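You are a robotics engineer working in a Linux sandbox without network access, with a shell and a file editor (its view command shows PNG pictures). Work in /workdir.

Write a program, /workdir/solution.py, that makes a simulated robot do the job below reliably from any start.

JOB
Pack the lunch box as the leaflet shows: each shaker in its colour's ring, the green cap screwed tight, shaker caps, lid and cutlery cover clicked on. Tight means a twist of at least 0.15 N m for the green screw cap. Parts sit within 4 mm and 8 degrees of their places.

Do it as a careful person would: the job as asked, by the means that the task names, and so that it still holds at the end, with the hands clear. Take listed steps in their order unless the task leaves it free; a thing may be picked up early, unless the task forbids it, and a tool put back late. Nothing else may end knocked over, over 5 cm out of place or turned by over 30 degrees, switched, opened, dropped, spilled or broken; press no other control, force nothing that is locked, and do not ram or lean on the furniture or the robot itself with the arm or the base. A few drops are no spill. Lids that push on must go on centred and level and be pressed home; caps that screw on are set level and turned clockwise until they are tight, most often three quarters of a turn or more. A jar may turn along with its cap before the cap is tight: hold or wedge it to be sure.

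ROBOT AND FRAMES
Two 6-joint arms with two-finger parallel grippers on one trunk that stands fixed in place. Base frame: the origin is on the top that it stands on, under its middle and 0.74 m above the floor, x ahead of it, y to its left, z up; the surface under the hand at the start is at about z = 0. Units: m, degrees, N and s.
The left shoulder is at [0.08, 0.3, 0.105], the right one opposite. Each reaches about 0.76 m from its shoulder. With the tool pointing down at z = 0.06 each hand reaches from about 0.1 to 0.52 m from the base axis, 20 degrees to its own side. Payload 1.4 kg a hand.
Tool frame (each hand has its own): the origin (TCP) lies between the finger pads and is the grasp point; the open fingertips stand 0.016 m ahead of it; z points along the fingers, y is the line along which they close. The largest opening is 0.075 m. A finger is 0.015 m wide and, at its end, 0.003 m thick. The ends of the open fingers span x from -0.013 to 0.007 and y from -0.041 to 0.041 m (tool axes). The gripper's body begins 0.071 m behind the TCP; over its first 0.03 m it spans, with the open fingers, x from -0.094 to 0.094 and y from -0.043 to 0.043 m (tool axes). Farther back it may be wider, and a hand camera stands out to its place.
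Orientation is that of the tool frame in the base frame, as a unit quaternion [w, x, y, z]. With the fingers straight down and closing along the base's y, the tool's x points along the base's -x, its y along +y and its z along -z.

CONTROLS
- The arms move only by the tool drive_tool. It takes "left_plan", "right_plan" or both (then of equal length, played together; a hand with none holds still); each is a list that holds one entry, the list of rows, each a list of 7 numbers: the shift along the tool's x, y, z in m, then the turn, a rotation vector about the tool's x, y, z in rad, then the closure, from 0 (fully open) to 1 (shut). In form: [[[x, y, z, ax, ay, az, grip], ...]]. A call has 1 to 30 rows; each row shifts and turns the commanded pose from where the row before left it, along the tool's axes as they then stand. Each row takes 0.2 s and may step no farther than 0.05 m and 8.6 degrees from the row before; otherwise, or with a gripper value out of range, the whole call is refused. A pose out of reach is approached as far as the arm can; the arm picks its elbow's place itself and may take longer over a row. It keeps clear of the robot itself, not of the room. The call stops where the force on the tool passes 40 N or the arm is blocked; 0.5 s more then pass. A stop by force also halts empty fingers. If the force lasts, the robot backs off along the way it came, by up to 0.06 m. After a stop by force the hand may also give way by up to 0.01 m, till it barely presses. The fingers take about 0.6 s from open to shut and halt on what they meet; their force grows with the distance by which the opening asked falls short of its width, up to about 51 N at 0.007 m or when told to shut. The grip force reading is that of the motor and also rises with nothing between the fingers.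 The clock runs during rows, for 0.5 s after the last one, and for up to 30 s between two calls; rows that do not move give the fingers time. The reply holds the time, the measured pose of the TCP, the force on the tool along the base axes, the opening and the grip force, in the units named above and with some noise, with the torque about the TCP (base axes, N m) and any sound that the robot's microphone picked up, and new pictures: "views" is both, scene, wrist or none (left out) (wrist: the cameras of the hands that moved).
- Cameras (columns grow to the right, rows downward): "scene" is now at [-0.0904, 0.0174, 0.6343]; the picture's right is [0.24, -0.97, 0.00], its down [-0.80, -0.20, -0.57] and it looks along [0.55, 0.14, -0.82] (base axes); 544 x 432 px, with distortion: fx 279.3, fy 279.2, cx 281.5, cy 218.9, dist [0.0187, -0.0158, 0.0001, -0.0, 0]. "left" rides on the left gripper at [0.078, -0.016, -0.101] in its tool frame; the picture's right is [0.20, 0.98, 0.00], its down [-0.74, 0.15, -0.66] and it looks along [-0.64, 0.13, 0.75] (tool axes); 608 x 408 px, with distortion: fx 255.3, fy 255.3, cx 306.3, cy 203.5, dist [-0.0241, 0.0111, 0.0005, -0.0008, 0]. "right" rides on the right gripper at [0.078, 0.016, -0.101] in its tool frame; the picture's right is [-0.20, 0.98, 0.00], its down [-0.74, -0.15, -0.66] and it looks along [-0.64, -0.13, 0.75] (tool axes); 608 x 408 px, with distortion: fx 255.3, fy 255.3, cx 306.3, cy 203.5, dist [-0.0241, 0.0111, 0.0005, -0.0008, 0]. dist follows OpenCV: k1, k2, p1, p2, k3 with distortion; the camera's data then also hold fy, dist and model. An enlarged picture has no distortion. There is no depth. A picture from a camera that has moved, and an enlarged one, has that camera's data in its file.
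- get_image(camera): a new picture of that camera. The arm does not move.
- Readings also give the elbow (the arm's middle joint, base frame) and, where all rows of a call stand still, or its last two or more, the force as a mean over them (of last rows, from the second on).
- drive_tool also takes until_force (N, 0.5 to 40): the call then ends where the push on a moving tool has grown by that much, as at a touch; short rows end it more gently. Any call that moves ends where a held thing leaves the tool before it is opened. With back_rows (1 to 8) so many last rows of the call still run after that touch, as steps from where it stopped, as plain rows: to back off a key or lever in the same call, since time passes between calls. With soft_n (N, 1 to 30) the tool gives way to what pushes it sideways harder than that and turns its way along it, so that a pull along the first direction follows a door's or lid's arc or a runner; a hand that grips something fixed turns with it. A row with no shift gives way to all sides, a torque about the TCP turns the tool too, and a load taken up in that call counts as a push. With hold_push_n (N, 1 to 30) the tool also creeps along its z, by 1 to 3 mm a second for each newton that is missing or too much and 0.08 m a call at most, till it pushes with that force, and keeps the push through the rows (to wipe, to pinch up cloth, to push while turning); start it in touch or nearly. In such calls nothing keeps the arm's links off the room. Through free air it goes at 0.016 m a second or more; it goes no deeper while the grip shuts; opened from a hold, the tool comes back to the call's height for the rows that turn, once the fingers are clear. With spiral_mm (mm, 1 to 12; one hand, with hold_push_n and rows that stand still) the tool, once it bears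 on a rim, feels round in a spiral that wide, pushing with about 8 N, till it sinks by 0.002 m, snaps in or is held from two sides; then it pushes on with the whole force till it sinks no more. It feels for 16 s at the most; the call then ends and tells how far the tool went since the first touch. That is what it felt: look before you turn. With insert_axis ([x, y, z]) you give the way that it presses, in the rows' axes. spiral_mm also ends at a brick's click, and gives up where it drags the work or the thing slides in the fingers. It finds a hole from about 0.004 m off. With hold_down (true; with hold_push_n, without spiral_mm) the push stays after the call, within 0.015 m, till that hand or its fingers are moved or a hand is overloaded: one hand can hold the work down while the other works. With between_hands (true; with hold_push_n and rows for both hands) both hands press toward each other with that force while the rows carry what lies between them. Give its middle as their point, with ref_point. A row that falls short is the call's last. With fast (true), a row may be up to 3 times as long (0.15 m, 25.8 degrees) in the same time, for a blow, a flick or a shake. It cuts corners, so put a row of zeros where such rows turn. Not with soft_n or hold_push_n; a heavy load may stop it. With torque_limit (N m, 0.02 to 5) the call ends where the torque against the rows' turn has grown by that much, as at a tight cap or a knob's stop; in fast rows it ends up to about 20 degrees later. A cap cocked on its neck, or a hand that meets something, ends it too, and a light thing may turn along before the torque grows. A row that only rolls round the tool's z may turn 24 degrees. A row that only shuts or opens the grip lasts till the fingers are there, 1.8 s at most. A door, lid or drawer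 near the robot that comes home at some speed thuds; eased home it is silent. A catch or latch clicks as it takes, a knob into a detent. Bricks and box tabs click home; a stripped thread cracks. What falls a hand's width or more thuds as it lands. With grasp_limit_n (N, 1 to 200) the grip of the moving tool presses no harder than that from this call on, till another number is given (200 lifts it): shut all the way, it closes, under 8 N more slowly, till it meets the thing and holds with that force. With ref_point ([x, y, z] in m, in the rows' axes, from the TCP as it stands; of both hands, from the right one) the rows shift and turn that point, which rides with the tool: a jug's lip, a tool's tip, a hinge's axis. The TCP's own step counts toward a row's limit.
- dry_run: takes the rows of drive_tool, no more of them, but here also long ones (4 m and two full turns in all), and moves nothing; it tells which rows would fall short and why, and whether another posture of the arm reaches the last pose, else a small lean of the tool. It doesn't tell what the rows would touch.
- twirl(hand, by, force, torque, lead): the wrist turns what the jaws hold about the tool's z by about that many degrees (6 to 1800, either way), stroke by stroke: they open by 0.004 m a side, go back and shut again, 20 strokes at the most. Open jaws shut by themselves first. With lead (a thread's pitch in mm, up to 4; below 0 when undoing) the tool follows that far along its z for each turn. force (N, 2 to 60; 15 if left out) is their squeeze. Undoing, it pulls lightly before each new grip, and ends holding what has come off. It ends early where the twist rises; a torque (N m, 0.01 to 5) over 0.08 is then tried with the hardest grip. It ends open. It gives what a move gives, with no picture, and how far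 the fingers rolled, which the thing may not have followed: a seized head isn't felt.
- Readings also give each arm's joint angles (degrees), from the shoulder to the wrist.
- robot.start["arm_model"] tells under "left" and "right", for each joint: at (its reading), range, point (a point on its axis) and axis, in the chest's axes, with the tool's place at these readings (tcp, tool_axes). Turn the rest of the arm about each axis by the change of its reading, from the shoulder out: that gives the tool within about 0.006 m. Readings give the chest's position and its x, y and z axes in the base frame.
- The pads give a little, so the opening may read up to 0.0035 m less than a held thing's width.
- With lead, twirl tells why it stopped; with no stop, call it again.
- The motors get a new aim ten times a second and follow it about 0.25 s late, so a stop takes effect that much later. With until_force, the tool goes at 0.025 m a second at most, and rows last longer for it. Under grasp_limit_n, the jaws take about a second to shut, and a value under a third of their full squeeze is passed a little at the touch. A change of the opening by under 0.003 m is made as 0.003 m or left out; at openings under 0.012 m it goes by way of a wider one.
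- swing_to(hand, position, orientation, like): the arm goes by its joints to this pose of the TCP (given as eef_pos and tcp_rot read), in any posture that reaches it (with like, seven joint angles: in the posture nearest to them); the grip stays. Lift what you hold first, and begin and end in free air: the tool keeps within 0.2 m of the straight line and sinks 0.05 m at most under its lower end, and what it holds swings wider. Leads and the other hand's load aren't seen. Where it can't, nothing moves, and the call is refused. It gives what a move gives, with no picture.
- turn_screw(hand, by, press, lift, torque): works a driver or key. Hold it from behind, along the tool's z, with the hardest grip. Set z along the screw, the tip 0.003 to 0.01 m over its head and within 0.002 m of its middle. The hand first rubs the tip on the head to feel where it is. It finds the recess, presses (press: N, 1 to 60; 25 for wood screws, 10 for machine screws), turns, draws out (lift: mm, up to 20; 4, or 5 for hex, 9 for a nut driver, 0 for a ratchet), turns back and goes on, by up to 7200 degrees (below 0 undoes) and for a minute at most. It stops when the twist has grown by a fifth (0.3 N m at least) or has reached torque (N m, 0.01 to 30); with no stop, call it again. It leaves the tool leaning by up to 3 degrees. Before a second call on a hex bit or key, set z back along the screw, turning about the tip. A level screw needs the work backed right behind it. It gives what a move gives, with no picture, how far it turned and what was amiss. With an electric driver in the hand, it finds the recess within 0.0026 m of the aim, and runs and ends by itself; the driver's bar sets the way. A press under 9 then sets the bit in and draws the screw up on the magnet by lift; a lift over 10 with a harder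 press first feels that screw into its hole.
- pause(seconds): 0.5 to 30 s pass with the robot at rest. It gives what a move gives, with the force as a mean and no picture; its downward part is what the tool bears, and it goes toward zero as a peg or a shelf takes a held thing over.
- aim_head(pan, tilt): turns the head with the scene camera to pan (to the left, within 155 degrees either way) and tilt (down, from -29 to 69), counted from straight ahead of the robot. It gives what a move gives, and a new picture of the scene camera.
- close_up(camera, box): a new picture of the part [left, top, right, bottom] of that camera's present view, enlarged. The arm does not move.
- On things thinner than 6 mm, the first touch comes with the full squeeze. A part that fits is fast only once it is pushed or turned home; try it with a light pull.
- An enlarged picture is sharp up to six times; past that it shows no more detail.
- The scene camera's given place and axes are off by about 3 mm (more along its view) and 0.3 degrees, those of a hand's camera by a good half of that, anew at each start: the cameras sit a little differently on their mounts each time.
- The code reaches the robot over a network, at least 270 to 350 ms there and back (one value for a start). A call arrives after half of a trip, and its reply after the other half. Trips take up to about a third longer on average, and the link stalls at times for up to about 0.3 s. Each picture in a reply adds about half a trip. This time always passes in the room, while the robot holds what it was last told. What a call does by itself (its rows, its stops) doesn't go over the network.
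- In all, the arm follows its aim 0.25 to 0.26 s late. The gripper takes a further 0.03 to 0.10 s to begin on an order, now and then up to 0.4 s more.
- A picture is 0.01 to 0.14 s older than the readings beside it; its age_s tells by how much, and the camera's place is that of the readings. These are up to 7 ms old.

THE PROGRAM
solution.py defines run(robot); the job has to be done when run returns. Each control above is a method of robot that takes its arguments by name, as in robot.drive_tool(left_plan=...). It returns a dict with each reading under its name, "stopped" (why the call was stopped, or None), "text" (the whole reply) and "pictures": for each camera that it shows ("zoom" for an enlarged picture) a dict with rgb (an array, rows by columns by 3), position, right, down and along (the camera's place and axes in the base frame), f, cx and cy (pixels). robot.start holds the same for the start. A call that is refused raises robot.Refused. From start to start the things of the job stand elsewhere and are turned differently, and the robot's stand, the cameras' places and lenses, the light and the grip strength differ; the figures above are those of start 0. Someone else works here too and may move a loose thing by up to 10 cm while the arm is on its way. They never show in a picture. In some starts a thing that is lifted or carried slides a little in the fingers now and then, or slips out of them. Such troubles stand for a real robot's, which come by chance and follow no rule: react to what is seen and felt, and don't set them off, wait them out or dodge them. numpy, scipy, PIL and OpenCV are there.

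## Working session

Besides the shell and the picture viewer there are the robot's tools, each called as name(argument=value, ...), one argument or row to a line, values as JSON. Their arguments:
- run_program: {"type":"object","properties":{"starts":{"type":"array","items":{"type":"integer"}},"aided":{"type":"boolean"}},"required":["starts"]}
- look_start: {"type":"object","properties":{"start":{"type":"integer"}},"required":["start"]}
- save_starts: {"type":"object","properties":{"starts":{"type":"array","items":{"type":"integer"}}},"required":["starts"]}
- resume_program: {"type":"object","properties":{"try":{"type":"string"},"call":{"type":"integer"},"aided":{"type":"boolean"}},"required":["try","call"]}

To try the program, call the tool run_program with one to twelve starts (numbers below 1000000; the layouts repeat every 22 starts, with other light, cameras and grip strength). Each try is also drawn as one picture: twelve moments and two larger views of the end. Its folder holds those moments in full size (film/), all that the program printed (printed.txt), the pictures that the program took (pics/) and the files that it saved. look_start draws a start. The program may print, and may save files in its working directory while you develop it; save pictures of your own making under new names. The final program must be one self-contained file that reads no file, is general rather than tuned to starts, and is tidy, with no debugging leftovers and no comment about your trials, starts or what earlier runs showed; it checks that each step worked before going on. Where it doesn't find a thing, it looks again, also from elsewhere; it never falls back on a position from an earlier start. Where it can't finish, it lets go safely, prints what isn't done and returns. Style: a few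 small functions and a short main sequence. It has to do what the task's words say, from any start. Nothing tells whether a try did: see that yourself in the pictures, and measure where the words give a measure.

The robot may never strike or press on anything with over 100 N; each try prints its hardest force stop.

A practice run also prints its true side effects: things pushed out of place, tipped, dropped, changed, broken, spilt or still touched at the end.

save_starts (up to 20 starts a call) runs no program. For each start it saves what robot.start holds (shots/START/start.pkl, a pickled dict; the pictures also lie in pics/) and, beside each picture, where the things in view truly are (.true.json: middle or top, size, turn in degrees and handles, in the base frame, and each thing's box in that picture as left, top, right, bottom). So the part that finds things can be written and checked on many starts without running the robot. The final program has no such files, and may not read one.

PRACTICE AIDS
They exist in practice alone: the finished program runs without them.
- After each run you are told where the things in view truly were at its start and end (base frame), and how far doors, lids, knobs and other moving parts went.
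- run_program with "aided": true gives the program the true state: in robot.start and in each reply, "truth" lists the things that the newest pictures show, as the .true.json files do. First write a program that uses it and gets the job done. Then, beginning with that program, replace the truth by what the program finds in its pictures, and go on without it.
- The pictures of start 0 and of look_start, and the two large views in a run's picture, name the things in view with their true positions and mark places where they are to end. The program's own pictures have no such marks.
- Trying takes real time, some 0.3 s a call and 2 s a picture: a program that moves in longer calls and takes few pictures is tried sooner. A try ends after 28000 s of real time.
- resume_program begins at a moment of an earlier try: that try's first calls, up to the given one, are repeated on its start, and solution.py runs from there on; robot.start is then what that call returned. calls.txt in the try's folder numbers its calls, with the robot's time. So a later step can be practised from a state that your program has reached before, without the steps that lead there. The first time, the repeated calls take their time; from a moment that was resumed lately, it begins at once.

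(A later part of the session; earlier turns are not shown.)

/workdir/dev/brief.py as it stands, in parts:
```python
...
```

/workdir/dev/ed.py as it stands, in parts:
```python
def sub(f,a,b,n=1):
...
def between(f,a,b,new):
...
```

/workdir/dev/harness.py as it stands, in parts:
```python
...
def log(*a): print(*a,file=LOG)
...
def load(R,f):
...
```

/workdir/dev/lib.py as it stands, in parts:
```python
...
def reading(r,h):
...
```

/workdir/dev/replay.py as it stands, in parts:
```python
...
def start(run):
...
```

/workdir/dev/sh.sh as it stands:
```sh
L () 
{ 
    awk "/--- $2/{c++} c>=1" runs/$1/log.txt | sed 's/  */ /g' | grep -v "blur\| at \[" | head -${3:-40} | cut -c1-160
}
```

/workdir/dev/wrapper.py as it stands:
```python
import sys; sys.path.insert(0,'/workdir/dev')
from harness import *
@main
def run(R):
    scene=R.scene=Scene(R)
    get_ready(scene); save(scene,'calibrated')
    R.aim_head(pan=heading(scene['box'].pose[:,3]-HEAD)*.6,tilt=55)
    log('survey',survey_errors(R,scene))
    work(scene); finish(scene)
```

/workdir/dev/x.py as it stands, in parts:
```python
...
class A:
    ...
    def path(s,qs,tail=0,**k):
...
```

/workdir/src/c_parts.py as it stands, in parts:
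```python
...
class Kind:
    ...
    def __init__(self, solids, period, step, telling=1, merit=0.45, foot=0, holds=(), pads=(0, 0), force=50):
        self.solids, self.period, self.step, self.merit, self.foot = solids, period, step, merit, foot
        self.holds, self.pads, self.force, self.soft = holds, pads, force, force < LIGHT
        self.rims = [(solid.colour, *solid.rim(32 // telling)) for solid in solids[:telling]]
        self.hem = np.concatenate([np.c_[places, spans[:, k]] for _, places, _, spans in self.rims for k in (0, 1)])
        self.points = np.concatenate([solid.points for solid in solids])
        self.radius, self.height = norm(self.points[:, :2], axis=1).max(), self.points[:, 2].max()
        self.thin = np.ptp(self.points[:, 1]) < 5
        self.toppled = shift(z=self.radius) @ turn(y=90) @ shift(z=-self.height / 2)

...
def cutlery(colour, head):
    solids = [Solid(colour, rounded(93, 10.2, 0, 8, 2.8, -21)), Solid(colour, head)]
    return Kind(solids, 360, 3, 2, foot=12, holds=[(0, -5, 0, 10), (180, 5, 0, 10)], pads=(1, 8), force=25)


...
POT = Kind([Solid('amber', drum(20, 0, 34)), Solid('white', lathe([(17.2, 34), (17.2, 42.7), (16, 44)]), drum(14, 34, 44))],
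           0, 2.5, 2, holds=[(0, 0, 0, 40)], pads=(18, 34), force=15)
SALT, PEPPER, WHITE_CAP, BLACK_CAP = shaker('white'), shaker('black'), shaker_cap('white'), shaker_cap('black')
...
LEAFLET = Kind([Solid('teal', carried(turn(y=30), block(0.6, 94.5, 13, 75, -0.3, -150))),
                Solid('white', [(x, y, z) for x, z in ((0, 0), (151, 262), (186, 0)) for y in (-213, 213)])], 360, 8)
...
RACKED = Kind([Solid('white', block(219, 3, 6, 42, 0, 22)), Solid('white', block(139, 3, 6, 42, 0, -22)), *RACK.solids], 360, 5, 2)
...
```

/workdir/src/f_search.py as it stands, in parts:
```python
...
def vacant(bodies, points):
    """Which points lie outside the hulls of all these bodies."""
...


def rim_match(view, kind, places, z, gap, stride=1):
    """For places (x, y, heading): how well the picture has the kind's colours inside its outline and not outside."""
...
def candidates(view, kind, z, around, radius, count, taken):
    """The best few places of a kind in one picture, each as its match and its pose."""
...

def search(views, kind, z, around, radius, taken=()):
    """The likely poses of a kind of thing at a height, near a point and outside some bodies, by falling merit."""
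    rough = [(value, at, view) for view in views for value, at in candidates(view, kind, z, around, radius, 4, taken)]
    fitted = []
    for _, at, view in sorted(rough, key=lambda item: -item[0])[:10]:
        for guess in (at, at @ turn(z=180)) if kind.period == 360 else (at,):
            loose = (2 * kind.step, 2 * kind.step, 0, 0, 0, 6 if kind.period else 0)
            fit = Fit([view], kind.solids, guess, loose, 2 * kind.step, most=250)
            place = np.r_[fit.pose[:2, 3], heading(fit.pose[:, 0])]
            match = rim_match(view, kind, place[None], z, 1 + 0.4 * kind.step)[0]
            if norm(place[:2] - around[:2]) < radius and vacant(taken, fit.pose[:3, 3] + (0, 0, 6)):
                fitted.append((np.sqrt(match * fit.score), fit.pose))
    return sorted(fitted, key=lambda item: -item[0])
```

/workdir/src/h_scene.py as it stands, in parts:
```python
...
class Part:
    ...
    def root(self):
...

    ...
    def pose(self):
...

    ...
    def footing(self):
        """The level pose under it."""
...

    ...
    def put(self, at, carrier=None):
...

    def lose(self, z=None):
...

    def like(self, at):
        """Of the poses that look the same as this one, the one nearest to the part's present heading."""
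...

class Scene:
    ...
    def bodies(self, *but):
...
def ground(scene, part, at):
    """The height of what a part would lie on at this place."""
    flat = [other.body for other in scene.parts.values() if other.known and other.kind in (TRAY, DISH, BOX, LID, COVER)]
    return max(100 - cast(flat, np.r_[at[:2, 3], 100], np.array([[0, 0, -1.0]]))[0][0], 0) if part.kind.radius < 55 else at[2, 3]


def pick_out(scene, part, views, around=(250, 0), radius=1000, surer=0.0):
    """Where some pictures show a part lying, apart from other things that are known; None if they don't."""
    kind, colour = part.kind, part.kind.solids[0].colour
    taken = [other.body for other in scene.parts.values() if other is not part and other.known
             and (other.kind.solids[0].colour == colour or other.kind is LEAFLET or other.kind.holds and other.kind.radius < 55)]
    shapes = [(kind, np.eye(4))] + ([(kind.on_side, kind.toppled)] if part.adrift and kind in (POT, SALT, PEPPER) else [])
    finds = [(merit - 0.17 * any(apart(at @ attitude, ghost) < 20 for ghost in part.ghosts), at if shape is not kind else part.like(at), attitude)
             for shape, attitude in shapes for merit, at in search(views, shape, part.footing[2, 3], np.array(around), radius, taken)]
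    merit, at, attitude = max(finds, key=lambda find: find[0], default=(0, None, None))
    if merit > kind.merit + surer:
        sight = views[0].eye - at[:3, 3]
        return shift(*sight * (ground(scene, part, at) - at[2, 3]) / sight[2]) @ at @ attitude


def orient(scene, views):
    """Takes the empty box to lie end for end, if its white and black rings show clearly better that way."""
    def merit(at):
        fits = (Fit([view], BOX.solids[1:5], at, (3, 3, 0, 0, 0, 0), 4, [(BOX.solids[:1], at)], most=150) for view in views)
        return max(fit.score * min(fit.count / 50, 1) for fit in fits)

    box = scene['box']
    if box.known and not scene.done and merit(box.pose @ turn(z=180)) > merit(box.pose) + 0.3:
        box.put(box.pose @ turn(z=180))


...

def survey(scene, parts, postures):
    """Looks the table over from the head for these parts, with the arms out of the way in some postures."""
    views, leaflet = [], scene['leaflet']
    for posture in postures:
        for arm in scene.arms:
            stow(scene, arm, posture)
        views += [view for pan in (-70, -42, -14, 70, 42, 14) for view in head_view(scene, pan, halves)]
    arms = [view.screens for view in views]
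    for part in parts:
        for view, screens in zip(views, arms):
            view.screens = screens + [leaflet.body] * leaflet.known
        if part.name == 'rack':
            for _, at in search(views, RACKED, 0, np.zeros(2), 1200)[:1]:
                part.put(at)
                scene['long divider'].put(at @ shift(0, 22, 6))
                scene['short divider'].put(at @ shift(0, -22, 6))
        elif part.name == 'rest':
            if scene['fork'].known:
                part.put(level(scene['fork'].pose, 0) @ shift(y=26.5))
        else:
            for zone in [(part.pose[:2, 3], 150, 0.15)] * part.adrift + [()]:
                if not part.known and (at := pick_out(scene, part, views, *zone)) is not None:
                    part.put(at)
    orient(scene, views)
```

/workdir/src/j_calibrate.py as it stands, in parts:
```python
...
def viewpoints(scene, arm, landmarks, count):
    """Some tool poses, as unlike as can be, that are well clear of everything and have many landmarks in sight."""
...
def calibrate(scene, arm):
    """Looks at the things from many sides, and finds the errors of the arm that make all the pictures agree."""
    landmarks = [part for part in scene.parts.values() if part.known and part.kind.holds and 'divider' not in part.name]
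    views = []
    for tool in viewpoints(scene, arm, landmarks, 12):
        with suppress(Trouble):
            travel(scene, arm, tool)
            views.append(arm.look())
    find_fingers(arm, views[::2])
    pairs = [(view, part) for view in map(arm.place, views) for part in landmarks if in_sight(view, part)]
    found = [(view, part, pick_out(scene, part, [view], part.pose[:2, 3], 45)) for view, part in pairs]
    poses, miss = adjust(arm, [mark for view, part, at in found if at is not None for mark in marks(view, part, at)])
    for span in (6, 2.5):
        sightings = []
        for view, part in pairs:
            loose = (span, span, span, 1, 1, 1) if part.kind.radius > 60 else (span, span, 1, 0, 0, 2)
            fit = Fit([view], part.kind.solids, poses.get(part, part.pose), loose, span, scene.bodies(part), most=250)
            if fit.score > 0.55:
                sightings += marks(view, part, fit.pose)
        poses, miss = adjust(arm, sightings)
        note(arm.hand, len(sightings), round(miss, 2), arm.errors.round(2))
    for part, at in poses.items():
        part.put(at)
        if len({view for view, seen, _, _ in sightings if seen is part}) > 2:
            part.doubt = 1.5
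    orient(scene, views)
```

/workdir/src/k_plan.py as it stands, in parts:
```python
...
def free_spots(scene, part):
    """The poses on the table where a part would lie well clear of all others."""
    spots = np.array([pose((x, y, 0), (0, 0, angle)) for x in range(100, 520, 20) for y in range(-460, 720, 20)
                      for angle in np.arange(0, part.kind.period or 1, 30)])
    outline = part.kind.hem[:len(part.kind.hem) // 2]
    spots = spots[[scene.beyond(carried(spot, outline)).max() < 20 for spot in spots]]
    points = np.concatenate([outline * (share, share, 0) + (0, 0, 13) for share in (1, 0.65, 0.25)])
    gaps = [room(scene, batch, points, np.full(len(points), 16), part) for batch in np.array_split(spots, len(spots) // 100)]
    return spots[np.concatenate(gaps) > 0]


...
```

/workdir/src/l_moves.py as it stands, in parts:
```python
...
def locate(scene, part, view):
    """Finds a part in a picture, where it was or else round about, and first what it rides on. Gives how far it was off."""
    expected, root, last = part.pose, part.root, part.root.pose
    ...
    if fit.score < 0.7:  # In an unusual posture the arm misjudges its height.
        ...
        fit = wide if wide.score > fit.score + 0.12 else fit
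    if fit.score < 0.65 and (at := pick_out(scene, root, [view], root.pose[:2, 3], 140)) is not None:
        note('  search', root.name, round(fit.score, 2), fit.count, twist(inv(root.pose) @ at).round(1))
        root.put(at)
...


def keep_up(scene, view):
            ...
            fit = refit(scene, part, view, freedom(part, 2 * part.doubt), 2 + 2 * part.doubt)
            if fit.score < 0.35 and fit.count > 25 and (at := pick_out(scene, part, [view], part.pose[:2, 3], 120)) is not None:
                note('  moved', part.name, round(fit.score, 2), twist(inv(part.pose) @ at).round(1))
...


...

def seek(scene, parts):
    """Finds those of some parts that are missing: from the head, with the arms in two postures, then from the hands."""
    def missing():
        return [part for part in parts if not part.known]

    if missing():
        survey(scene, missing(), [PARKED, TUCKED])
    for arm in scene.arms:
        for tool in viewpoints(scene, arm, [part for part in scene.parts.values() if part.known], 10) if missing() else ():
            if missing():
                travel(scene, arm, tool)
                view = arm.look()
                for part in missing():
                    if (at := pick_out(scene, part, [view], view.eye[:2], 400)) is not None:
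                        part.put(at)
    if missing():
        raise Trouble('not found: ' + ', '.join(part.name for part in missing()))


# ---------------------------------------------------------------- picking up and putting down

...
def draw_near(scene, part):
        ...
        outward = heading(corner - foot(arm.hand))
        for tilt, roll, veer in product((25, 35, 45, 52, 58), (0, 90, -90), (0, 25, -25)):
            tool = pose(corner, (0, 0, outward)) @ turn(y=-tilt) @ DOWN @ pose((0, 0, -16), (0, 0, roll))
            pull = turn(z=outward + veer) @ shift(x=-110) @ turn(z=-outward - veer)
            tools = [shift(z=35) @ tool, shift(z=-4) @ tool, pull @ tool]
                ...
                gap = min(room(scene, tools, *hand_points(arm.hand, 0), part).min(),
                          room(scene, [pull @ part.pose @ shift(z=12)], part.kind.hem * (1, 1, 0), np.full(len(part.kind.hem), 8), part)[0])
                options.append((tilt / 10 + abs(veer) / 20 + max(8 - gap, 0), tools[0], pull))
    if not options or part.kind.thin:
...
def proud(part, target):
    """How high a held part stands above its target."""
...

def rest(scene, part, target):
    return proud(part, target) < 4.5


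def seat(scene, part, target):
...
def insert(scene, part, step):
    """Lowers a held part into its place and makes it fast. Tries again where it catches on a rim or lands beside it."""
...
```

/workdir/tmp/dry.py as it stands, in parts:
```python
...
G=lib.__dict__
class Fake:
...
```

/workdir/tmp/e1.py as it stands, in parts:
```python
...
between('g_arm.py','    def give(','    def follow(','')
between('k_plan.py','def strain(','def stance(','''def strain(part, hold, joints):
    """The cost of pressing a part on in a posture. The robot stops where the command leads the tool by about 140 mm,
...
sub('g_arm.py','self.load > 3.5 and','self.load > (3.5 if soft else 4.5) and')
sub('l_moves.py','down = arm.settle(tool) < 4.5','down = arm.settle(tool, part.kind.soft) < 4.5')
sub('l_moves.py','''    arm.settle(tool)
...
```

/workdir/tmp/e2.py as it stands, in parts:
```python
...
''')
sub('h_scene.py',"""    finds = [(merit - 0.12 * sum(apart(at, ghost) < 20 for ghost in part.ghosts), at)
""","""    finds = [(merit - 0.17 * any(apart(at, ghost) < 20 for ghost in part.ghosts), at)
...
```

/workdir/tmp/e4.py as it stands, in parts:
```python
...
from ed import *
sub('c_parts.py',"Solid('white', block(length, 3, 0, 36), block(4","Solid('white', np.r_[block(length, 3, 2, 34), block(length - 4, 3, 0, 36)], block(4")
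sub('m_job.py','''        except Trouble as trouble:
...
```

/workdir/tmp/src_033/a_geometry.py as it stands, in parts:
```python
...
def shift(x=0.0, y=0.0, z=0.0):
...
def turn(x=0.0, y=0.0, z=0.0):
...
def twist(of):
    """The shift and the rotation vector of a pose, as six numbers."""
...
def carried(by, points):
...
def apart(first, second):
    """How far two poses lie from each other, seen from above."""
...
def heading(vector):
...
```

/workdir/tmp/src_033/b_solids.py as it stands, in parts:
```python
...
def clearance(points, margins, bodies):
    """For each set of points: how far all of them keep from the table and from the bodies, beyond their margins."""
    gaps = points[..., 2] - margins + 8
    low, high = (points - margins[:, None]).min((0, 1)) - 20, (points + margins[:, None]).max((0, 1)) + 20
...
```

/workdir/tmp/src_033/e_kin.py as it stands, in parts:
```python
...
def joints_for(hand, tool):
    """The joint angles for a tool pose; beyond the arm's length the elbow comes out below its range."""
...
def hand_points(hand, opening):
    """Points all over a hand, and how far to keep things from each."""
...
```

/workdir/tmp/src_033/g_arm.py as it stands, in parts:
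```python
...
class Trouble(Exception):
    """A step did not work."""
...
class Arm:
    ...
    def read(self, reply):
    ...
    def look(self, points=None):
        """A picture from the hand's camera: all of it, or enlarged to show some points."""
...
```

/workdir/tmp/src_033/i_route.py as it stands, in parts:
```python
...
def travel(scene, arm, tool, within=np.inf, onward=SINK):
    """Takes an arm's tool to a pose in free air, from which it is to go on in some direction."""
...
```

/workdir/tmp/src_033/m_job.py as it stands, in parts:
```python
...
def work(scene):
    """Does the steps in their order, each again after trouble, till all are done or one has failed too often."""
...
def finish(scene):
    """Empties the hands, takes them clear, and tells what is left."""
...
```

```bash
cd /workdir; python3 - <<'E'
import sys; sys.path.insert(0,'dev')
from ed import *
f='f_search.py'
between(f,'def search(',None,'''def search(views, kind, z, around, radius, taken=()):
    """The likely poses of a kind of thing at a height, near a point and outside some bodies. Each comes with its merit
    and the view that shows it; the best is the first."""
    rough = [(value, at, view) for view in views for value, at in candidates(view, kind, z, around, radius, 4, taken)]
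    tried, fitted = [], []
    for _, at, view in sorted(rough, key=lambda item: -item[0]):
        if len(tried) == 12 or sum(apart(at, other) < 4 * kind.step for other in tried) > 3:
            continue
        tried.append(at)
        for guess in (at, at @ turn(z=180)) if kind.period == 360 else (at,):
            loose = (2 * kind.step, 2 * kind.step, 0, 0, 0, 6 if kind.period else 0)
            fit = Fit([view], kind.solids, guess, loose, 2 * kind.step, most=250)
            place = np.r_[fit.pose[:2, 3], heading(fit.pose[:, 0])]
            match = rim_match(view, kind, place[None], z, 1 + 0.4 * kind.step)[0]
            if norm(place[:2] - around[:2]) < radius and vacant(taken, fit.pose[:3, 3] + (0, 0, 6)):
                fitted.append((np.sqrt(match * fit.score), fit.pose, view))
    return sorted(fitted, key=lambda item: -item[0])
''')
f='h_scene.py'
between(f,'''def pick_out(''','''def orient(''','''def pick_out(scene, part, views, surer=0.0, around=(250, 0), radius=1000):
    """Where some pictures show a part lying, apart from other things that are known; None if they don't."""
    kind, best, found = part.kind, part.kind.merit + surer, None
    taken = [other.body for other in scene.parts.values() if other is not part and other.known
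             and (other.kind.solids[0].colour == kind.solids[0].colour or other.kind is LEAFLET or other.kind.small)]
    for shape in (kind, kind.on_side) if part.adrift and kind in (POT, SALT, PEPPER) else (kind,):
        for merit, at, view in search(views, shape, part.footing[2, 3], np.array(around), radius, taken):
            sight = view.eye - at[:3, 3]
            at = shift(*sight * (ground(scene, part, at) - at[2, 3]) / sight[2]) @ at
            at = part.like(at) if shape is kind else at @ kind.toppled
            merit -= 0.17 * any(apart(at, ghost) < 20 for ghost in part.ghosts)
            if merit > best:
                best, found = merit, at
    return found


def find(scene, parts, views, *zone):
    """Puts those of some parts that are missing where the pictures show them."""
    for part in parts:
        if not part.known and (at := pick_out(scene, part, views, *zone)) is not None:
            part.put(at)


''')
sub(f,'if part.kind.radius < 55 else at[2, 3]','if part.kind.small else at[2, 3]')
sub('c_parts.py','self.thin = np.ptp(self.points[:, 1]) < 5','self.thin, self.small = np.ptp(self.points[:, 1]) < 5, self.radius < 55')
sub(f,'def survey(scene, parts, postures):','def survey(scene, parts, postures, surer=0.0):')
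sub(f,'''in some postures."""''','''in some postures.
    Gives the pictures."""''')
sub(f,'for _, at in search(views, RACKED','for _, at, _ in search(views, RACKED')
between(f,'''            for zone in [(part.pose''',None,'''            find(scene, [part] * part.adrift, views, 0.15, part.pose[:2, 3], 150)
            find(scene, [part], views, surer)
    orient(scene, views)
    return views
''')
sub('j_calibrate.py','pick_out(scene, part, [view], part.pose[:2, 3], 45)','pick_out(scene, part, [view], 0, part.pose[:2, 3], 45)')
f='l_moves.py'
sub(f,'pick_out(scene, root, [view], root.pose','pick_out(scene, root, [view], 0, root.pose')
sub(f,'pick_out(scene, part, [view], part.pose','pick_out(scene, part, [view], 0, part.pose')
between(f,'def seek(','''# ---------------------------------------------------------------- picking''','''def seek(scene, parts):
    """Finds those of some parts that are missing: from the head, with the arms in two postures, then from the hands.
    A find that isn't clear counts only when there is no better one."""
    def missing():
        return [part for part in parts if not part.known]

    views = survey(scene, missing(), [PARKED, TUCKED], 0.15) if missing() else []
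    for arm in scene.arms:
        for tool in viewpoints(scene, arm, [part for part in scene.parts.values() if part.known], 10) if missing() else ():
            if missing():
                with suppress(Trouble):
                    travel(scene, arm, tool)
                views.append(arm.look())
                find(scene, parts, views[-1:], 0.15, views[-1].eye[:2], 400)
    find(scene, parts, views, -0.1)
    if missing():
        raise Trouble('not found: ' + ', '.join(part.name for part in missing()))


''')
E
grep -n "pick_out(" src/*.py | cut -c1-150; source dev/sh.sh; L 033_start121 spoon 42;  L 033_start123 spoon 50
```

```text
src/h_scene.py:95:def pick_out(scene, part, views, surer=0.0, around=(250, 0), radius=1000):
src/h_scene.py:114:        if not part.known and (at := pick_out(scene, part, views, *zone)) is not None:
src/j_calibrate.py:98:    found = [(view, part, pick_out(scene, part, [view], 0, part.pose[:2, 3], 45)) for view, part in pairs]
src/l_moves.py:27:    if fit.score < 0.65 and (at := pick_out(scene, root, [view], 0, root.pose[:2, 3], 140)) is not None:
src/l_moves.py:50:            if fit.score < 0.35 and fit.count > 25 and (at := pick_out(scene, part, [view], 0, part.pose[:2, 3], 120)) is not None:
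--- spoon # 670
plan spoon 18.8 ('left', 0.0) None 0.3 18.5
 locate spoon 0.92 170 [-0.9 1. -2.3 0. 0.1 0.5]
 locate spoon 0.98 319 [ 0.1 0.3 -0.3 0. -0.1 -0.1]
 settle 0 1.1 [-0.5 -0. 0.5]
 grasp spoon [ 0. -1.1 2.5 0.2 0.2 -0. ] opening 9.2 10 35.1
 in hand spoon 1.0 150 [ 0.6 0.4 -0.2 -0.1 0. -0.1]
 locate lid 0.91 692 [ 0.1 0.1 -0.8 0. -0.1 0. ]
 settle 0 4.7 [ 0.5 -0.1 -1.9]
 down [-0.5 -0.1 1.9 -0. 0.3 0.1] [-0.5 -0.1 1.9]
 locate lid 0.87 806 [ 0. -0.8 -0.4 -0. -0.1 -0.2]
 verify spoon 0.99 132 [ 0.2 0.6 -0.9 0.2 0.5 0. ] [0.2 0.6]
 TRUE [ 0.8 13. 59. 0. ] tilt 0 top 67
== checkpoint spoon call 698 t 1472.3 cpu 52
--- fork # 698
plan fork 18.5 ('left', 0.0) None 0.3 18.2
 locate fork 0.93 222 [-2.7 1.3 -2.4 0. 0.1 1.4]
 locate fork 0.96 409 [ 0.3 0.6 -0.6 -0. 0. -0. ]
 settle 0 1.1 [-0.3 0. 0. ]
 grasp fork [-0.3 -0.4 3.6 0.3 0.2 0.1] opening 9.2 10 32.5
 side view 0.65 [60. 0. 15. -0. 0. 0.]
 in hand fork 1.0 133 [ 0.3 0.4 -1. -0. 0.2 -0.2]
 locate lid 0.94 498 [ 0.3 0. -0.1 -0. 0.1 0.2]
 settle 0 8.4 [-0.8 -0.1 -4.7]
 caught [ 0.7 -0. 4.7 0.1 0.1 -0. ]
 side view 0.65 [60. 0. 15. 0. 0. 0.]
 in hand fork 1.0 133 [ 0.1 0.1 -0.5 0.1 0.2 -0.2]
 locate lid 0.94 505 [-0.2 0.1 0. -0. 0.1 -0. ]
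 settle 0 8.4 [ 0.2 -0.4 -4.9]
 caught [-0.3 -0.4 4.9 0. 0.2 0.1]
 side view 0.65 [60. 0. 15. 0. -0. 0.]
 in hand fork 1.0 133 [-0. 0. -0.1 0.1 -0. 0. ]
 locate lid 0.93 495 [ 0.1 -0. -0.1 -0. 0. -0. ]
 settle 4 4.8 [ 0.6 -0.2 -5.4]
 caught [-0.6 -0.2 5.4 0.1 0.1 0.2]
 side view 0.65 [60. 0. 15. 0. 0. -0.]
 in hand fork 0.97 132 [-0. -0.1 0.4 0. -0.2 0.2]
 locate lid 0.94 509 [-0.1 -0.1 0.2 -0. 0. 0. ]
 settle 0 8.4 [-0.7 0. -4.8]
 caught [ 0.7 0.1 4.8 0.3 -0.1 0.1]

Trouble: the fork does not go into its place
--- spoon # 836
plan spoon 21.7 ('left', 12.0) None 2.6 18.3
 locate spoon 0.93 179 [-0.5 0.4 1.1 -0. -0.1 0.1]
 locate spoon 0.99 333 [ 0.6 -0.2 0.8 -0.1 -0.2 0.1]
 settle 0 0.8 [1.3 0.4 4.3]
 grasp spoon [ 1.7 0.3 4.5 -0.2 0.3 -0. ] opening 9.2 10 32.3
 in hand spoon 0.99 217 [-0.5 0.1 -0.2 -0.1 0.7 -0.1]
 locate lid 0.96 625 [-0.8 -0.2 -1.2 0.2 0.1 -0.1]
 settle 0 8.3 [-1.8 -0.3 -4.4]
 caught [-0.9 0.2 4.7 -0.1 0.2 0. ]
 in hand spoon 0.99 217 [ 0. -0. 0.1 -0.1 0.2 -0. ]
 locate lid 0.94 626 [-0.6 0.1 -0. 0. 0.1 -0.1]
 settle 0 7.7 [-1.6 0. -4.4]
 caught [-0.6 -0. 4.6 0. -0. -0. ]
 in hand spoon 1.0 217 [ 0.1 0. -0. -0.3 0.2 -0. ]
 locate lid 0.98 632 [ 0.3 -0.1 -0.1 0. 0. 0. ]
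 settle 0 6.1 [-1.5 -0.2 -4.5]
 caught [-0.4 0.2 4.7 0.2 -0.1 -0. ]
 in hand spoon 0.99 218 [-0. -0.1 0.1 -0. -0. 0. ]
 locate lid 0.94 626 [-0.2 0.1 -0.1 0. 0. -0. ]
 settle 0 9.7 [-1.3 -0.1 -4.3]
 down [-0.3 0.1 4.4 0.2 0.2 0.1] [-0.3 0.1 4.4]
 locate lid 0.96 787 [ 0.4 -0.6 0.1 0. 0. -0.2]
 verify spoon 0.91 151 [-0.7 -0.5 0.9 -0.6 -0.7 0.5] [-0.7 -0.5]
 TRUE [-0.4 12.7 59. 0. ] tilt 0 top 67
== checkpoint spoon call 909 t 1862.7 cpu 57
--- fork # 909
plan fork 18.9 ('left', 12.0) None 0.6 18.2
 locate fork 0.85 219 [-1.5 0. 0. 0. 0.2 -0.1]
 locate fork 1.0 362 [-1.5 -0.2 -0.6 0. 0.3 -0. ]
 settle 0 -0.6 [-0.1 -0.2 -1. ]
 grasp fork [-0.2 0.1 -1.3 -0.1 -0.1 0.2] opening 9.1 10 29.7
 in hand fork 0.9 280 [ 1.5 0.3 -1.8 -0.3 -1.6 0.1]
 locate lid 0.95 688 [-0.1 -0. -0.2 0. 0. -0.1]
 settle 0 5.7 [-0.5 -0.3 0. ]
 down [-0.5 0.3 0. -0.2 -0. 0. ] [-0.5 0.3 0. ]
 locate lid 0.93 758 [ 0.1 -0.9 -0.1 0. 0.1 0.1]
 verify fork 0.88 163 [-1. -0.6 -0.5 -0.2 0. -0.8] [-1. -0.6]
 TRUE [ 1.2 -14.8 59. -1. ] tilt 0 top 67
== checkpoint fork call 944 t 1926.3 cpu 58
--- cover # 944
 locate lid 0.72 973 [-0.1 -1.8 -1.1 -0.4 -0.3 0.5]
 verify spoon 0.93 151 [-0.6 -1.4 0.8 1.1 -1.1 -0.9] [-0.6 -1.4]
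 verify fork 0.99 125 [ 0.9 -0.1 -0.8 -1.6 -2.7 -3.8] [ 0.9 -0.1]
draw 5.75 [-47. 54. 57. 23. 92. -89.] [468. 809. 55.] [ -26. -107.]
 locate cover 0.97 317 [-1.3 -1.2 0.1 0.1 0.3 0.3]
 moved cover 0.16 [10.4 17.6 0. -0.1 -0.3 0.6]
 locate cover 0.97 321 [-0.2 0. -0.1 0.1 0.3 0. ]
draw 17.288773278793883 [-47. 56. 41. 57. 90. -88.] [430. 759. 59.] [-69. -86.]
 locate cover 0.85 372 [ 1.1 -1.1 1.7 0. -0. -0.2]
```

```bash
cd /workdir; python3 - <<'E'
import sys; sys.path.insert(0,'dev')
from ed import *
f='l_moves.py'
sub(f,'''def rest(scene, part, target):
    return proud(part, target) < 4.5
''','''def rest(scene, part, target):
    """Whether a part is down, or the fingertips are if they stand out beneath it."""
    return proud(part, target) + min(carried(inv(part.offset), PAD)[:, 2].min(), 0) < 4.5
''')
sub('c_parts.py','pads=(1, 8), force=25','pads=(2, 8), force=25')
sub(f,'for tilt, roll, veer in product((25, 35, 45, 52, 58), (0, 90, -90), (0, 25, -25)):','for tilt, roll, veer, far in product((25, 35, 45, 52, 58), (0, 90, -90), (0, 20, -20, 40, -40), (110, 75, 45)):')
sub(f,'shift(x=-110) @','shift(x=-far) @')
sub(f,'tilt / 10 + abs(veer) / 20 + max(8 - gap, 0)','tilt / 10 + abs(veer) / 20 - far / 15 + 2 * max(8 - gap, 0)')
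E
ls tmp/layout*; cat > tmp/d2.py <<'E'
import sys; sys.path.insert(0,'dev'); sys.path.insert(0,'tmp')
import dry; from dry import *
from harness import load
G['print']=G['note']=pr
for run in sys.argv[1:]:
    sc=load(None,'runs/%s/ck_fork.pkl'%run); sc.robot=Fake(0); dry.out=[]
    for a in sc.arms: a.robot=sc.robot
    t=time.time(); print(run,twist(sc['cover'].pose).round(),twist(sc['rest'].pose).round()); work(sc); print(' '.join(dry.out),round(time.time()-t))
E
python3 tmp/d2.py 033_start123 033_start110 033_start112 033_start113; rm -rf fits log.txt
```

```text
tmp/layout1.pkl
tmp/layout12.pkl
tmp/layout13.pkl
tmp/layout14.pkl
tmp/layout16.pkl
tmp/layout18.pkl
tmp/layout2.pkl
tmp/layout3.pkl
tmp/layout5.pkl
tmp/layout6.pkl
tmp/layout7.pkl
tmp/layout9.pkl
033_start123 [526. 862.   0.   0.   0.  24.] [ 385.  656.    0.   -0.   -0. -118.]
!!draw -1.833333333333333 [-47.  54.  57.  23.  92. -89.] [468. 809.  55.] [-94. -57.] | cover 10 l45.0 2
033_start110 [595. 643.  -0.   0.  -0. -81.] [ 443.  460.    0.   -0.   -0. -118.]
!!draw -3.833333333333333 [-26.  58.  37.  52.  92.   2.] [578. 572.  57.] [-97. -51.] | cover 3 l24.0 3Traceback (most recent call last):
  File "/workdir/tmp/d2.py", line 6, in <module>
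    sc=load(None,'runs/%s/ck_fork.pkl'%run); sc.robot=Fake(0); dry.out=[]
  File "/workdir/dev/harness.py", line 53, in load
    d=pickle.load(open(f,'rb')); scene=Scene.__new__(Scene); scene.robot=R; scene.arms=[]; scene.__dict__.update(d.get('scene',{})); scene.origin=d.get('origin',os.path.dirname(f))
                  ~~~~^^^^^^^^
FileNotFoundError: [Errno 2] No such file or directory: 'runs/033_start112/ck_fork.pkl'
```

```bash
cd /workdir; cat > solution.py <<'E'
import sys; sys.path.insert(0,'/workdir/dev')
from harness import *
@main
def run(R):
    scene=load(R,'/workdir/runs/033_start112/ck_salt_shaker.pkl')
    for a in scene.arms: a.read(R.start); a.goal=a.joints; a.aim=None
    p=scene['pot']; p.put(shift(270,100,0)); p.lose(0); scene.done|={s.part for s in STEPS[14:]}
    work(scene); finish(scene)
E
```

```text
(no output)
```

resume_program(
  try="033_start112",
  call=540,
  aided=true,
)

```text
start 112: the program ran to its end; ended at 1870 s after 364 calls; force stops 0; side effects: none; picture: runs/034_start112/film.png
truly, at the start (base frame, m): lunch box middle [0.235, 0.328, 0.021], turned 179.0 degrees; long divider middle [0.453, 0.25, 0.024], turned -94.0 degrees; short divider middle [0.409, 0.253, 0.024], turned -94.0 degrees; ice pack middle [0.256, 0.108, 0.018], turned -172.0 degrees; frittata square middle [0.41, 0.077, 0.021], turned 55.0 degrees; frittata square middle [0.448, -0.128, 0.015], turned -24.0 degrees; orange tomato middle [0.301, -0.075, 0.012], turned 170.0 degrees; orange tomato middle [0.41, -0.034, 0.018], turned 26.0 degrees; orange tomato middle [0.228, -0.035, 0.012], turned -118.0 degrees; dressing pot middle [0.104, -0.038, 0.022], turned -5.0 degrees; salt shaker middle [0.18, 0.171, 0.022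], turned 127.0 degrees; pepper shaker middle [0.335, 0.188, 0.022], turned -166.0 degrees; travel fork middle [0.374, 0.486, 0.016], turned -54.0 degrees; travel spoon middle [0.416, 0.517, 0.016], turned -54.0 degrees; green screw cap middle [0.304, 0.027, 0.008], turned -95.0 degrees; white shaker cap middle [0.09, 0.139, 0.006], turned 111.0 degrees
truly, at the end (base frame, m): lunch box middle [0.276, 0.327, 0.021], turned -85.0 degrees; long divider middle [0.277, 0.327, 0.022], turned 95.0 degrees; short divider middle [0.277, 0.326, 0.022], turned 5.0 degrees; ice pack middle [0.305, 0.384, 0.022], turned -85.0 degrees; frittata square middle [0.237, 0.352, 0.019], turned 96.0 degrees; frittata square middle [0.233, 0.404, 0.019], turned -84.0 degrees; orange tomato middle [0.249, 0.234, 0.016], turned 41.0 degrees; orange tomato middle [0.243, 0.301, 0.016], turned -13.0 degrees; orange tomato middle [0.246, 0.268, 0.016], turned -143.0 degrees; dressing pot middle [0.315, 0.301, 0.026], turned -67.0 degrees; salt shaker middle [0.319, 0.263, 0.026], turned 73.0 degrees; pepper shaker middle [0.321, 0.235, 0.026], turned -25.0 degrees; travel fork middle [0.374, 0.486, 0.016], turned -54.0 degrees; travel spoon middle [0.416, 0.517, 0.016], turned -54.0 degrees; green screw cap middle [0.315, 0.301, 0.046], turned -38.0 degrees; white shaker cap middle [0.319, 0.263, 0.046], turned 85.0 degrees
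calls 886 t 1870.2 cpu 22 MB 305
```

```bash
cd /workdir; source dev/sh.sh; L 034_start112 pot 50; python3 dev/brief.py 034
```

```text
--- pot # 524
plan pot 19.1 ('right', 45.0) [240. 20. 0.] 9.2 1.9
 locate pot 0.9 270 [ 2.9 -0.8 -1.7 -0.3 1.9 0. ]
 locate pot 0.82 304 [-0.2 0.2 0.4 0. -0.4 0. ]
 settle 4 6.9 [ 5.6 0.5 -6.7]
 grasp pot [ 5.6 0.5 -6.7 0.1 -0.2 -0.4] opening 56.4 40 0.1

Trouble: the fingers missed the pot
--- pot # 584
plan pot 32.9 ('right', 45.0) [220. -20. 0.] 13.5 1.9
 locate pot 0.82 304 [ 1.4 -0.1 -0.8 0.1 0.5 -0. ]
 locate pot 0.86 304 [-1.5 0. 0.7 -0.3 -0.8 0. ]
 settle 4 5.6 [ 5.5 -0. -6.1]
 grasp pot [ 5.5 -0. -6.1 0.1 -0.2 -0.3] opening 56.4 40 0.0

Trouble: the fingers missed the pot
--- pot # 597
plan pot 34.2 ('right', -45.0) [220. -20. 0.] 13.5 1.9
 locate pot 0.84 356 [-0.8 0.1 -0.1 0.6 -1.8 0. ]
 locate pot 0.9 357 [ 0.2 -0.5 -0.4 -0.6 -0.4 -0. ]
 settle 0 5.0 [-1.6 0.2 -1.4]
 grasp pot [-1.2 -1.2 -0.6 0.2 -0. -0.3] opening 39.4 40 15.7
 in hand pot 0.99 323 [-0.3 0.1 1.2 0.5 0.4 0.6]
 settle 0 0.5 [ 0.3 -0.8 0.5]
plan pot 1.9 ('left', 0.0) None 0.0 1.9
 locate pot 0.93 321 [-0.6 0.6 0.7 -0. 0. -0. ]
 locate pot 0.97 353 [ 0.1 0.2 0.5 -0. 0. 0. ]
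 settle 0 0.8 [0.4 0.5 1.4]
 grasp pot [ 0.4 0.8 1.8 -0.1 0.1 0.3] opening 38.9 40 12.7
#639 STOP stopped in row 8 (left hand): the held thing left the tool; the commanded pose is now the measured one

Trouble: the left arm was stopped: stopped in row 8 (left hand): the held thing left the tool; the commanded pose is now the measured one
--- pot # 640
plan pot 1.9 ('left', 0.0) None 0.0 1.9
 locate pot 0.94 318 [ 1. 0.8 1.3 -1.2 0.2 -0. ]
 locate pot 0.98 357 [ 0.2 0.6 -0.3 0.1 -0.2 0. ]
 settle 0 1.0 [ 0.2 -0.2 0.1]
 grasp pot [ 0.6 0.6 2. -0.1 0.3 -0.2] opening 38.9 40 15.3
 in hand pot 0.99 292 [ 1. 0.3 0.1 1. -0.2 0. ]
 locate box 0.79 481 [-0.5 0.1 0.1 -0.1 0.1 0. ]
 settle 0 3.8 [ 0.8 0.3 -0.6]
 down [-0.9 0.5 0.6 0.3 0.2 0.2] [-0.9 0.5 0.6]
 locate box 0.75 543 [ 0.2 -0.2 -0. -0. 0.1 0. ]
 verify pot 0.87 298 [ 0.6 -0.2 0.7 0.1 0. 0. ] [ 0.6 -0.2]
 TRUE [ 29.9 36.1 4. 101. ] tilt 0 top 48
== checkpoint pot call 718 t 1515.2 cpu 16
--- black cap # 718
plan black cap 0.8 ('left', 0.0) None 0.0 0.8
 locate black cap 0.95 79 [ 1.5 -0.3 -0.4 -0. 0. -0. ]
 locate black cap 1.0 383 [-0.1 0.4 1.1 -0. 0. -0. ]
===== 034_start112 
 pot # 524: Trouble: the fingers missed the;
 pot # 584: Trouble: the fingers missed the;
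 pot # 597: #639 STOP stopped in row 8 (left hand): the held thing left the tool; the commanded pose is now the measured one; Trouble: the left arm was stopped: stopped in row 8 (left hand): the held thing left the tool; the commanded pose is now the measured one;
 black cap # 718: Trouble: the fingers missed the;
 black cap # 733: moved 0.01 [63.1 18.6 -0.9 0 -0 -0];
 green cap # 796: The lunch box is packed.;
```

```bash
cd /workdir; cat > tmp/f3.py <<'E'
import sys; sys.path.insert(0,'dev')
from harness import *
sc=load(None,'runs/034_start112/ck_pot.pkl'); a=sc.arms[1]
L=pickle.load(open('runs/034_start112/log.pkl','rb'))
for n,name,k,r in L:
    if 574<n<584 and name=='drive_tool' and 'right_plan' in k:
        t=a.tool(joints_for('right',reading(r,'right'))); P,m=hand_points('right',56)
        z=carried(t,P)[:,2]
        print(n,t[:3,3].round(),t[:3,2].round(2),t[:3,0].round(2),r['right_contact_force'],r['right_moment'],P[(z-m).argmin()],z[(z-m).argmin()].round(1),carried(t,P[(z-m).argmin()]).round())
print({n:twist(p.pose)[[0,1,5]].round() for n,p in sc.parts.items() if n in('board','tray','dish')})
E
python3 tmp/f3.py; rm -rf fits log.txt; ls runs/034_start112/fits | head -8
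```

```text
575 [299. -80.  64.] [ 0.57 -0.45 -0.69] [ 0.53 -0.44  0.73] [0.2, 0.2, 0.8] [0.01, 0.01, 0.01] [-90.  48. -72.] 47.9 [180. -46.  48.]
577 [298. -80.  41.] [ 0.57 -0.46 -0.69] [ 0.54 -0.43  0.73] [-0.6, 0.5, 0.5] [-0.01, -0.02, 0.02] [-90. -48. -72.] 24.3 [239.  29.  24.]
578 [298. -79.  36.] [ 0.57 -0.46 -0.69] [ 0.54 -0.43  0.73] [-0.2, -0.3, 1.3] [-0.06, -0.01, -0.01] [-90. -48. -72.] 19.9 [239.  30.  20.]
579 [299. -79.  33.] [ 0.56 -0.45 -0.69] [ 0.54 -0.43  0.72] [-0.1, 0.7, 1.1] [-0.01, 0.01, -0.01] [-90.  48. -72.] 17.7 [180. -44.  18.]
580 [298. -80.  30.] [ 0.56 -0.45 -0.69] [ 0.54 -0.43  0.72] [-1.1, 1.3, 3.6] [0.11, 0.32, -0.19] [-90. -48. -72.] 14.5 [239.  29.  14.]
581 [298. -79.  30.] [ 0.56 -0.45 -0.69] [ 0.54 -0.43  0.72] [-0.4, 0.0, 6.6] [0.21, 0.7, -0.28] [-90. -48. -72.] 13.9 [239.  29.  14.]
582 [298. -79.  30.] [ 0.56 -0.45 -0.69] [ 0.54 -0.43  0.72] [0.6, 0.3, 0.4] [0.01, 0.04, -0.01] [-90. -48. -72.] 14.9 [239.  30.  15.]
583 [298. -79.  30.] [ 0.56 -0.45 -0.69] [ 0.54 -0.43  0.72] [0.5, -0.3, 0.7] [0.02, 0.04, -0.06] [-90. -48. -72.] 14.9 [239.  30.  15.]
{'board': array([ 340., -299.,   -0.]), 'tray': array([387.,  38., -79.]), 'dish': array([485.,   5., -90.])}
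573_1_pot.jpg
573_2_pot.jpg
576_3_pot.jpg
587_4_pot.jpg
587_5_pot.jpg
589_6_pot.jpg
601_7_pot.jpg
601_8_pot.jpg
```

```bash
cd /workdir; python3 - <<'E'
import sys; sys.path.insert(0,'dev')
from ed import *
sub('b_solids.py','gaps = points[..., 2] - margins + 8','gaps = points[..., 2] - margins + 8 * (margins < 5)')
sub('b_solids.py','''beyond their margins."""''','''beyond their margins.
    Those with a small margin, such as the fingertips, may go right down to the table."""''')
E
python3 tmp/f2.py | head -9 | grep -v 620; rm -rf fits log.txt; for n in 0 4 8 10 11 15 17 19; do ls runs/*_start$n/ck_calibrated.pkl 2>/dev/null | tail -1; done; python3 - <<'E'
import glob,pickle,re
best={}
for f in sorted(glob.glob('/workdir/runs/0[23]*_start*/ck_calibrated.pkl')):
    st=int(re.search(r'start(\d+)',f).group(1)); best[st%22]=f
print({k:v[14:26] for k,v in sorted(best.items())})
E
```

```text
pot (308, -87) -!! 10l-45 9l-45 10l-45 9r-45 9r-45 24r-55 83r-55!!
pot (420, -150) -!! 24l-55 9l-45 9l-45 10r-45 31l-55 24r-55 -!!
pot (200, -120) -!! 14l-55 10l-45 11l-45 9r-45 -!! 9r-45 24r-55
pot (540, -120) -!! 77l-55!! 17l-45 9l-45 9r-45 24r-55 9r-45 -!!
salt shaker (308, -87) -!! 12l-45 9l-45 11r-45 9r-45 9r-45 74r-55!! -!!
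salt shaker (420, -150) -!! 18l-55 11l-45 9l-45 9r-45 -!! 75r-55!! -!!
salt shaker (200, -120) -!! 14l-55 12l-45 11l-45 9r-45 -!! 9r-45 75r-55!!
salt shaker (540, -120) -!! -!! 18l-55 10l-45 9r-45 74r-55!! 9r-45 -!!
runs/019_start0/ck_calibrated.pkl
runs/012_start4/ck_calibrated.pkl
runs/025_start15/ck_calibrated.pkl
runs/025_start17/ck_calibrated.pkl
runs/025_start19/ck_calibrated.pkl
{0: '033_start110', 1: '033_start111', 2: '033_start112', 3: '033_start113', 4: '033_start114', 5: '033_start115', 6: '031_start94/', 7: '031_start95/', 8: '031_start96/', 9: '031_start97/', 10: '033_start120', 11: '033_start121', 12: '031_start100', 13: '033_start123', 14: '031_start102', 15: '028_start81/', 16: '031_start82/', 17: '031_start105', 18: '031_start106', 19: '033_start129'}
```

```bash
cd /workdir; python3 - <<'E'
import sys; sys.path.insert(0,'dev')
from ed import *
sub('k_plan.py','+ (0, 0, 13) for share','+ (0, 0, 17) for share')
sub('l_moves.py','pull @ part.pose @ shift(z=12)], part.kind.hem * (1, 1, 0), np.full(len(part.kind.hem), 8), part)[0])','pull @ part.pose @ shift(z=3)], part.kind.hem * (1, 1, 0), np.full(len(part.kind.hem), 2), part)[0])')
E
python3 tmp/f2.py | head -9 | grep -v 620; python3 tmp/d2.py 033_start123 033_start110 033_start113; rm -rf fits log.txt
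python3 - <<'E'
import glob,pickle,re
best={}
for f in sorted(glob.glob('/workdir/runs/0[23]*_start*/ck_calibrated.pkl')):
    st=int(re.search(r'start(\d+)',f).group(1))
    if st!=114: best[st%22]=f
for k,f in best.items():
    d={n:p['offset'] for n,p in pickle.load(open(f,'rb'))['parts'].items() if p.get('found',True)}
    pickle.dump(d,open('/workdir/tmp/layout%d.pkl'%k,'wb'))
E
(timeout 550 python3 tmp/dry.py 0 1 2 3 4 5 6 7 8 9 > tmp/cal_a.txt 2>&1 &  timeout 550 python3 tmp/dry.py 10 11 12 13 14 15 16 17 18 19 > tmp/cal_b.txt 2>&1; wait); cat tmp/cal_a.txt tmp/cal_b.txt | python3 -c "
import sys,re
for l in sys.stdin:
    P=l.strip().split('| '); print(P[0],'|'.join(p for p in P[1:] if '!' in p or '*' in p or 'FAIL' in p or int(re.search(r' (\d+) [lr]',p+' 0 l').group(1))>=20))"
```

```text
pot (308, -87) ->r60 10l-45 9l-45 10l-45 9r-45 9r-45 24r-55 83r-55>r-70
pot (420, -150) ->r90 24l-55 9l-45 9l-45 10r-45 31l-55 24r-55 ->r-90
pot (200, -120) ->r60 14l-55 10l-45 11l-45 9r-45 ->r-70 9r-45 24r-55
pot (540, -120) ->r105 77l-55>l75 17l-45 9l-45 9r-45 24r-55 9r-45 ->r75
salt shaker (308, -87) ->r75 12l-45 9l-45 11r-45 9r-45 9r-45 74r-55>r-70 ->r-70
salt shaker (420, -150) ->r90 18l-55 11l-45 9l-45 9r-45 ->r-70 75r-55>r-70 ->r-90
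salt shaker (200, -120) ->r60 14l-55 12l-45 11l-45 9r-45 ->r-70 9r-45 75r-55>r-70
salt shaker (540, -120) ->r105 ->l75 18l-55 10l-45 9r-45 74r-55>r-70 9r-45 ->r75
033_start123 [526. 862.   0.   0.   0.  24.] [ 385.  656.    0.   -0.   -0. -118.]
!!draw -2.833333333333333 [-47.  54.  57.  23.  92. -89.] [468. 809.  55.] [-69. -86.] | cover 10 l45.0 2
033_start110 [595. 643.  -0.   0.  -0. -81.] [ 443.  460.    0.   -0.   -0. -118.]
!!draw -3.833333333333333 [-26.  58.  37.  52.  92.   2.] [578. 572.  57.] [-97. -51.] | cover 3 l24.0 3
033_start113 [362. 832.   2.  -0.   0.  88.] [466. 703.   0.   0.   0. -75.]
| cover 9 l45.0 1
0 [305. 249. -97.] 24s 552 calls  F2 14 r-12.0* |ice pack 12 r0.0* |black cap 9 r0.0* |cover 18 l45.0* 
1 [305. 266. -86.] 21s 480 calls  white cap 9 r-12.0* 
2 [235. 328. 178.] 20s 517 calls !!room [-48.   0.  -0.   0.  -0. 100.] [112.   0.] left 0  F1 13 r0.0* |cover 17 l45.0* 
3 [ 221.  465. -167.] 19s 442 calls ?pepper shaker !!room [-12. -24.  -0.  -0.   0. -20.] [35.  0.] left 0  pot 2 l12.0 !!Trouble: no hand can get at the place of the black cap FAILED |spoon 38 l34.86* |fork 29 l45.0 
4 [ 326. -131.  -89.] 17s 480 calls  spoon 21 l24.0 |fork 21 l24.0 |cover 10 l-12.0* 
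5 [241. 205. 177.] 25s 523 calls !!room [-12.  36.  -0.   0.  -0.  50.] [81.  0.] left 0  ice pack 12 r0.0* |black cap 14 r35.0* 
6 [251. 362. 131.] 16s 493 calls !!room [-12. -24.  -0.   0.  -0. -20.] [40.  0.] left 0  T1 21 l45.13 |spoon 21 l24.0 |cover 18 l45.0* 
7 [307. 132. -91.] 19s 480 calls  cover 14 l35.0* 
8 [318.  59. -90.] 20s 484 calls  ice pack 16 r0.14* 
9 [305. 270. -91.] 24s 502 calls  pepper 19 l45.0* |black cap 9 r0.0* 
10 [294. 155. -88.] 19s 462 calls  
11 [314.  40. -92.] 21s 484 calls  pepper 11 r-12.0* 
12 [243. 377.  -9.] 16s 493 calls !!room [ 24.  36.   0.   0.   0. -40.] [79.  0.] left 0  spoon 62 l35.0* |spoon 28 l24.0 
13 [194. 457. -94.] 18s 504 calls !!room [-60. -36.  -2.   0.   0.  50.] [74.  0.] left 0  ice pack 18 l24.14* |spoon 21 l24.0 |fork 19 l12.0 !!draw -2.833333333333333 [-47.  53.  57.  23.  93. -87.] [468. 809.  55.] [-69. -86.] 
14 [ 257.  389. -171.] 18s 482 calls !!room [-24. -24.  -0.   0.  -0. -50.] [75.  0.] left 0  fork 19 l12.0 !!draw 0.4627201102309755 [-34.  62.  40.  31.  93. -87.] [588. 722.  55.] [-59. -47.] 
15 [296. 320. -82.] 20s 526 calls  F1 18 r35.0* |F2 17 r35.0* |cover 14 l35.0* 
16 [199. 521. -90.] 17s 467 calls  spoon 21 l24.0 |fork 19 l12.0 !!draw -2.833333333333333 [-60.  61.  42.  30.  87.  87.] [439. 857.  55.] [-62. -91.] 
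17 [300. 303. -88.] 20s 480 calls  white cap 17 r45.0* 
18 [298. 186. -92.] 26s 517 calls  F2 12 r0.0* |white cap 8 r0.0* |fork 19 l0.0 !!draw -4.833333333333333 [-28.  58.  32.  63.  90.   0.] [548. 564.  58.] [-97. -52.] 
19 [313. 163. -84.] 20s 488 calls  F1 12 r0.0* 
```

```bash
cd /workdir; cp dev/wrapper.py solution.py
```

```text
(no output)
```

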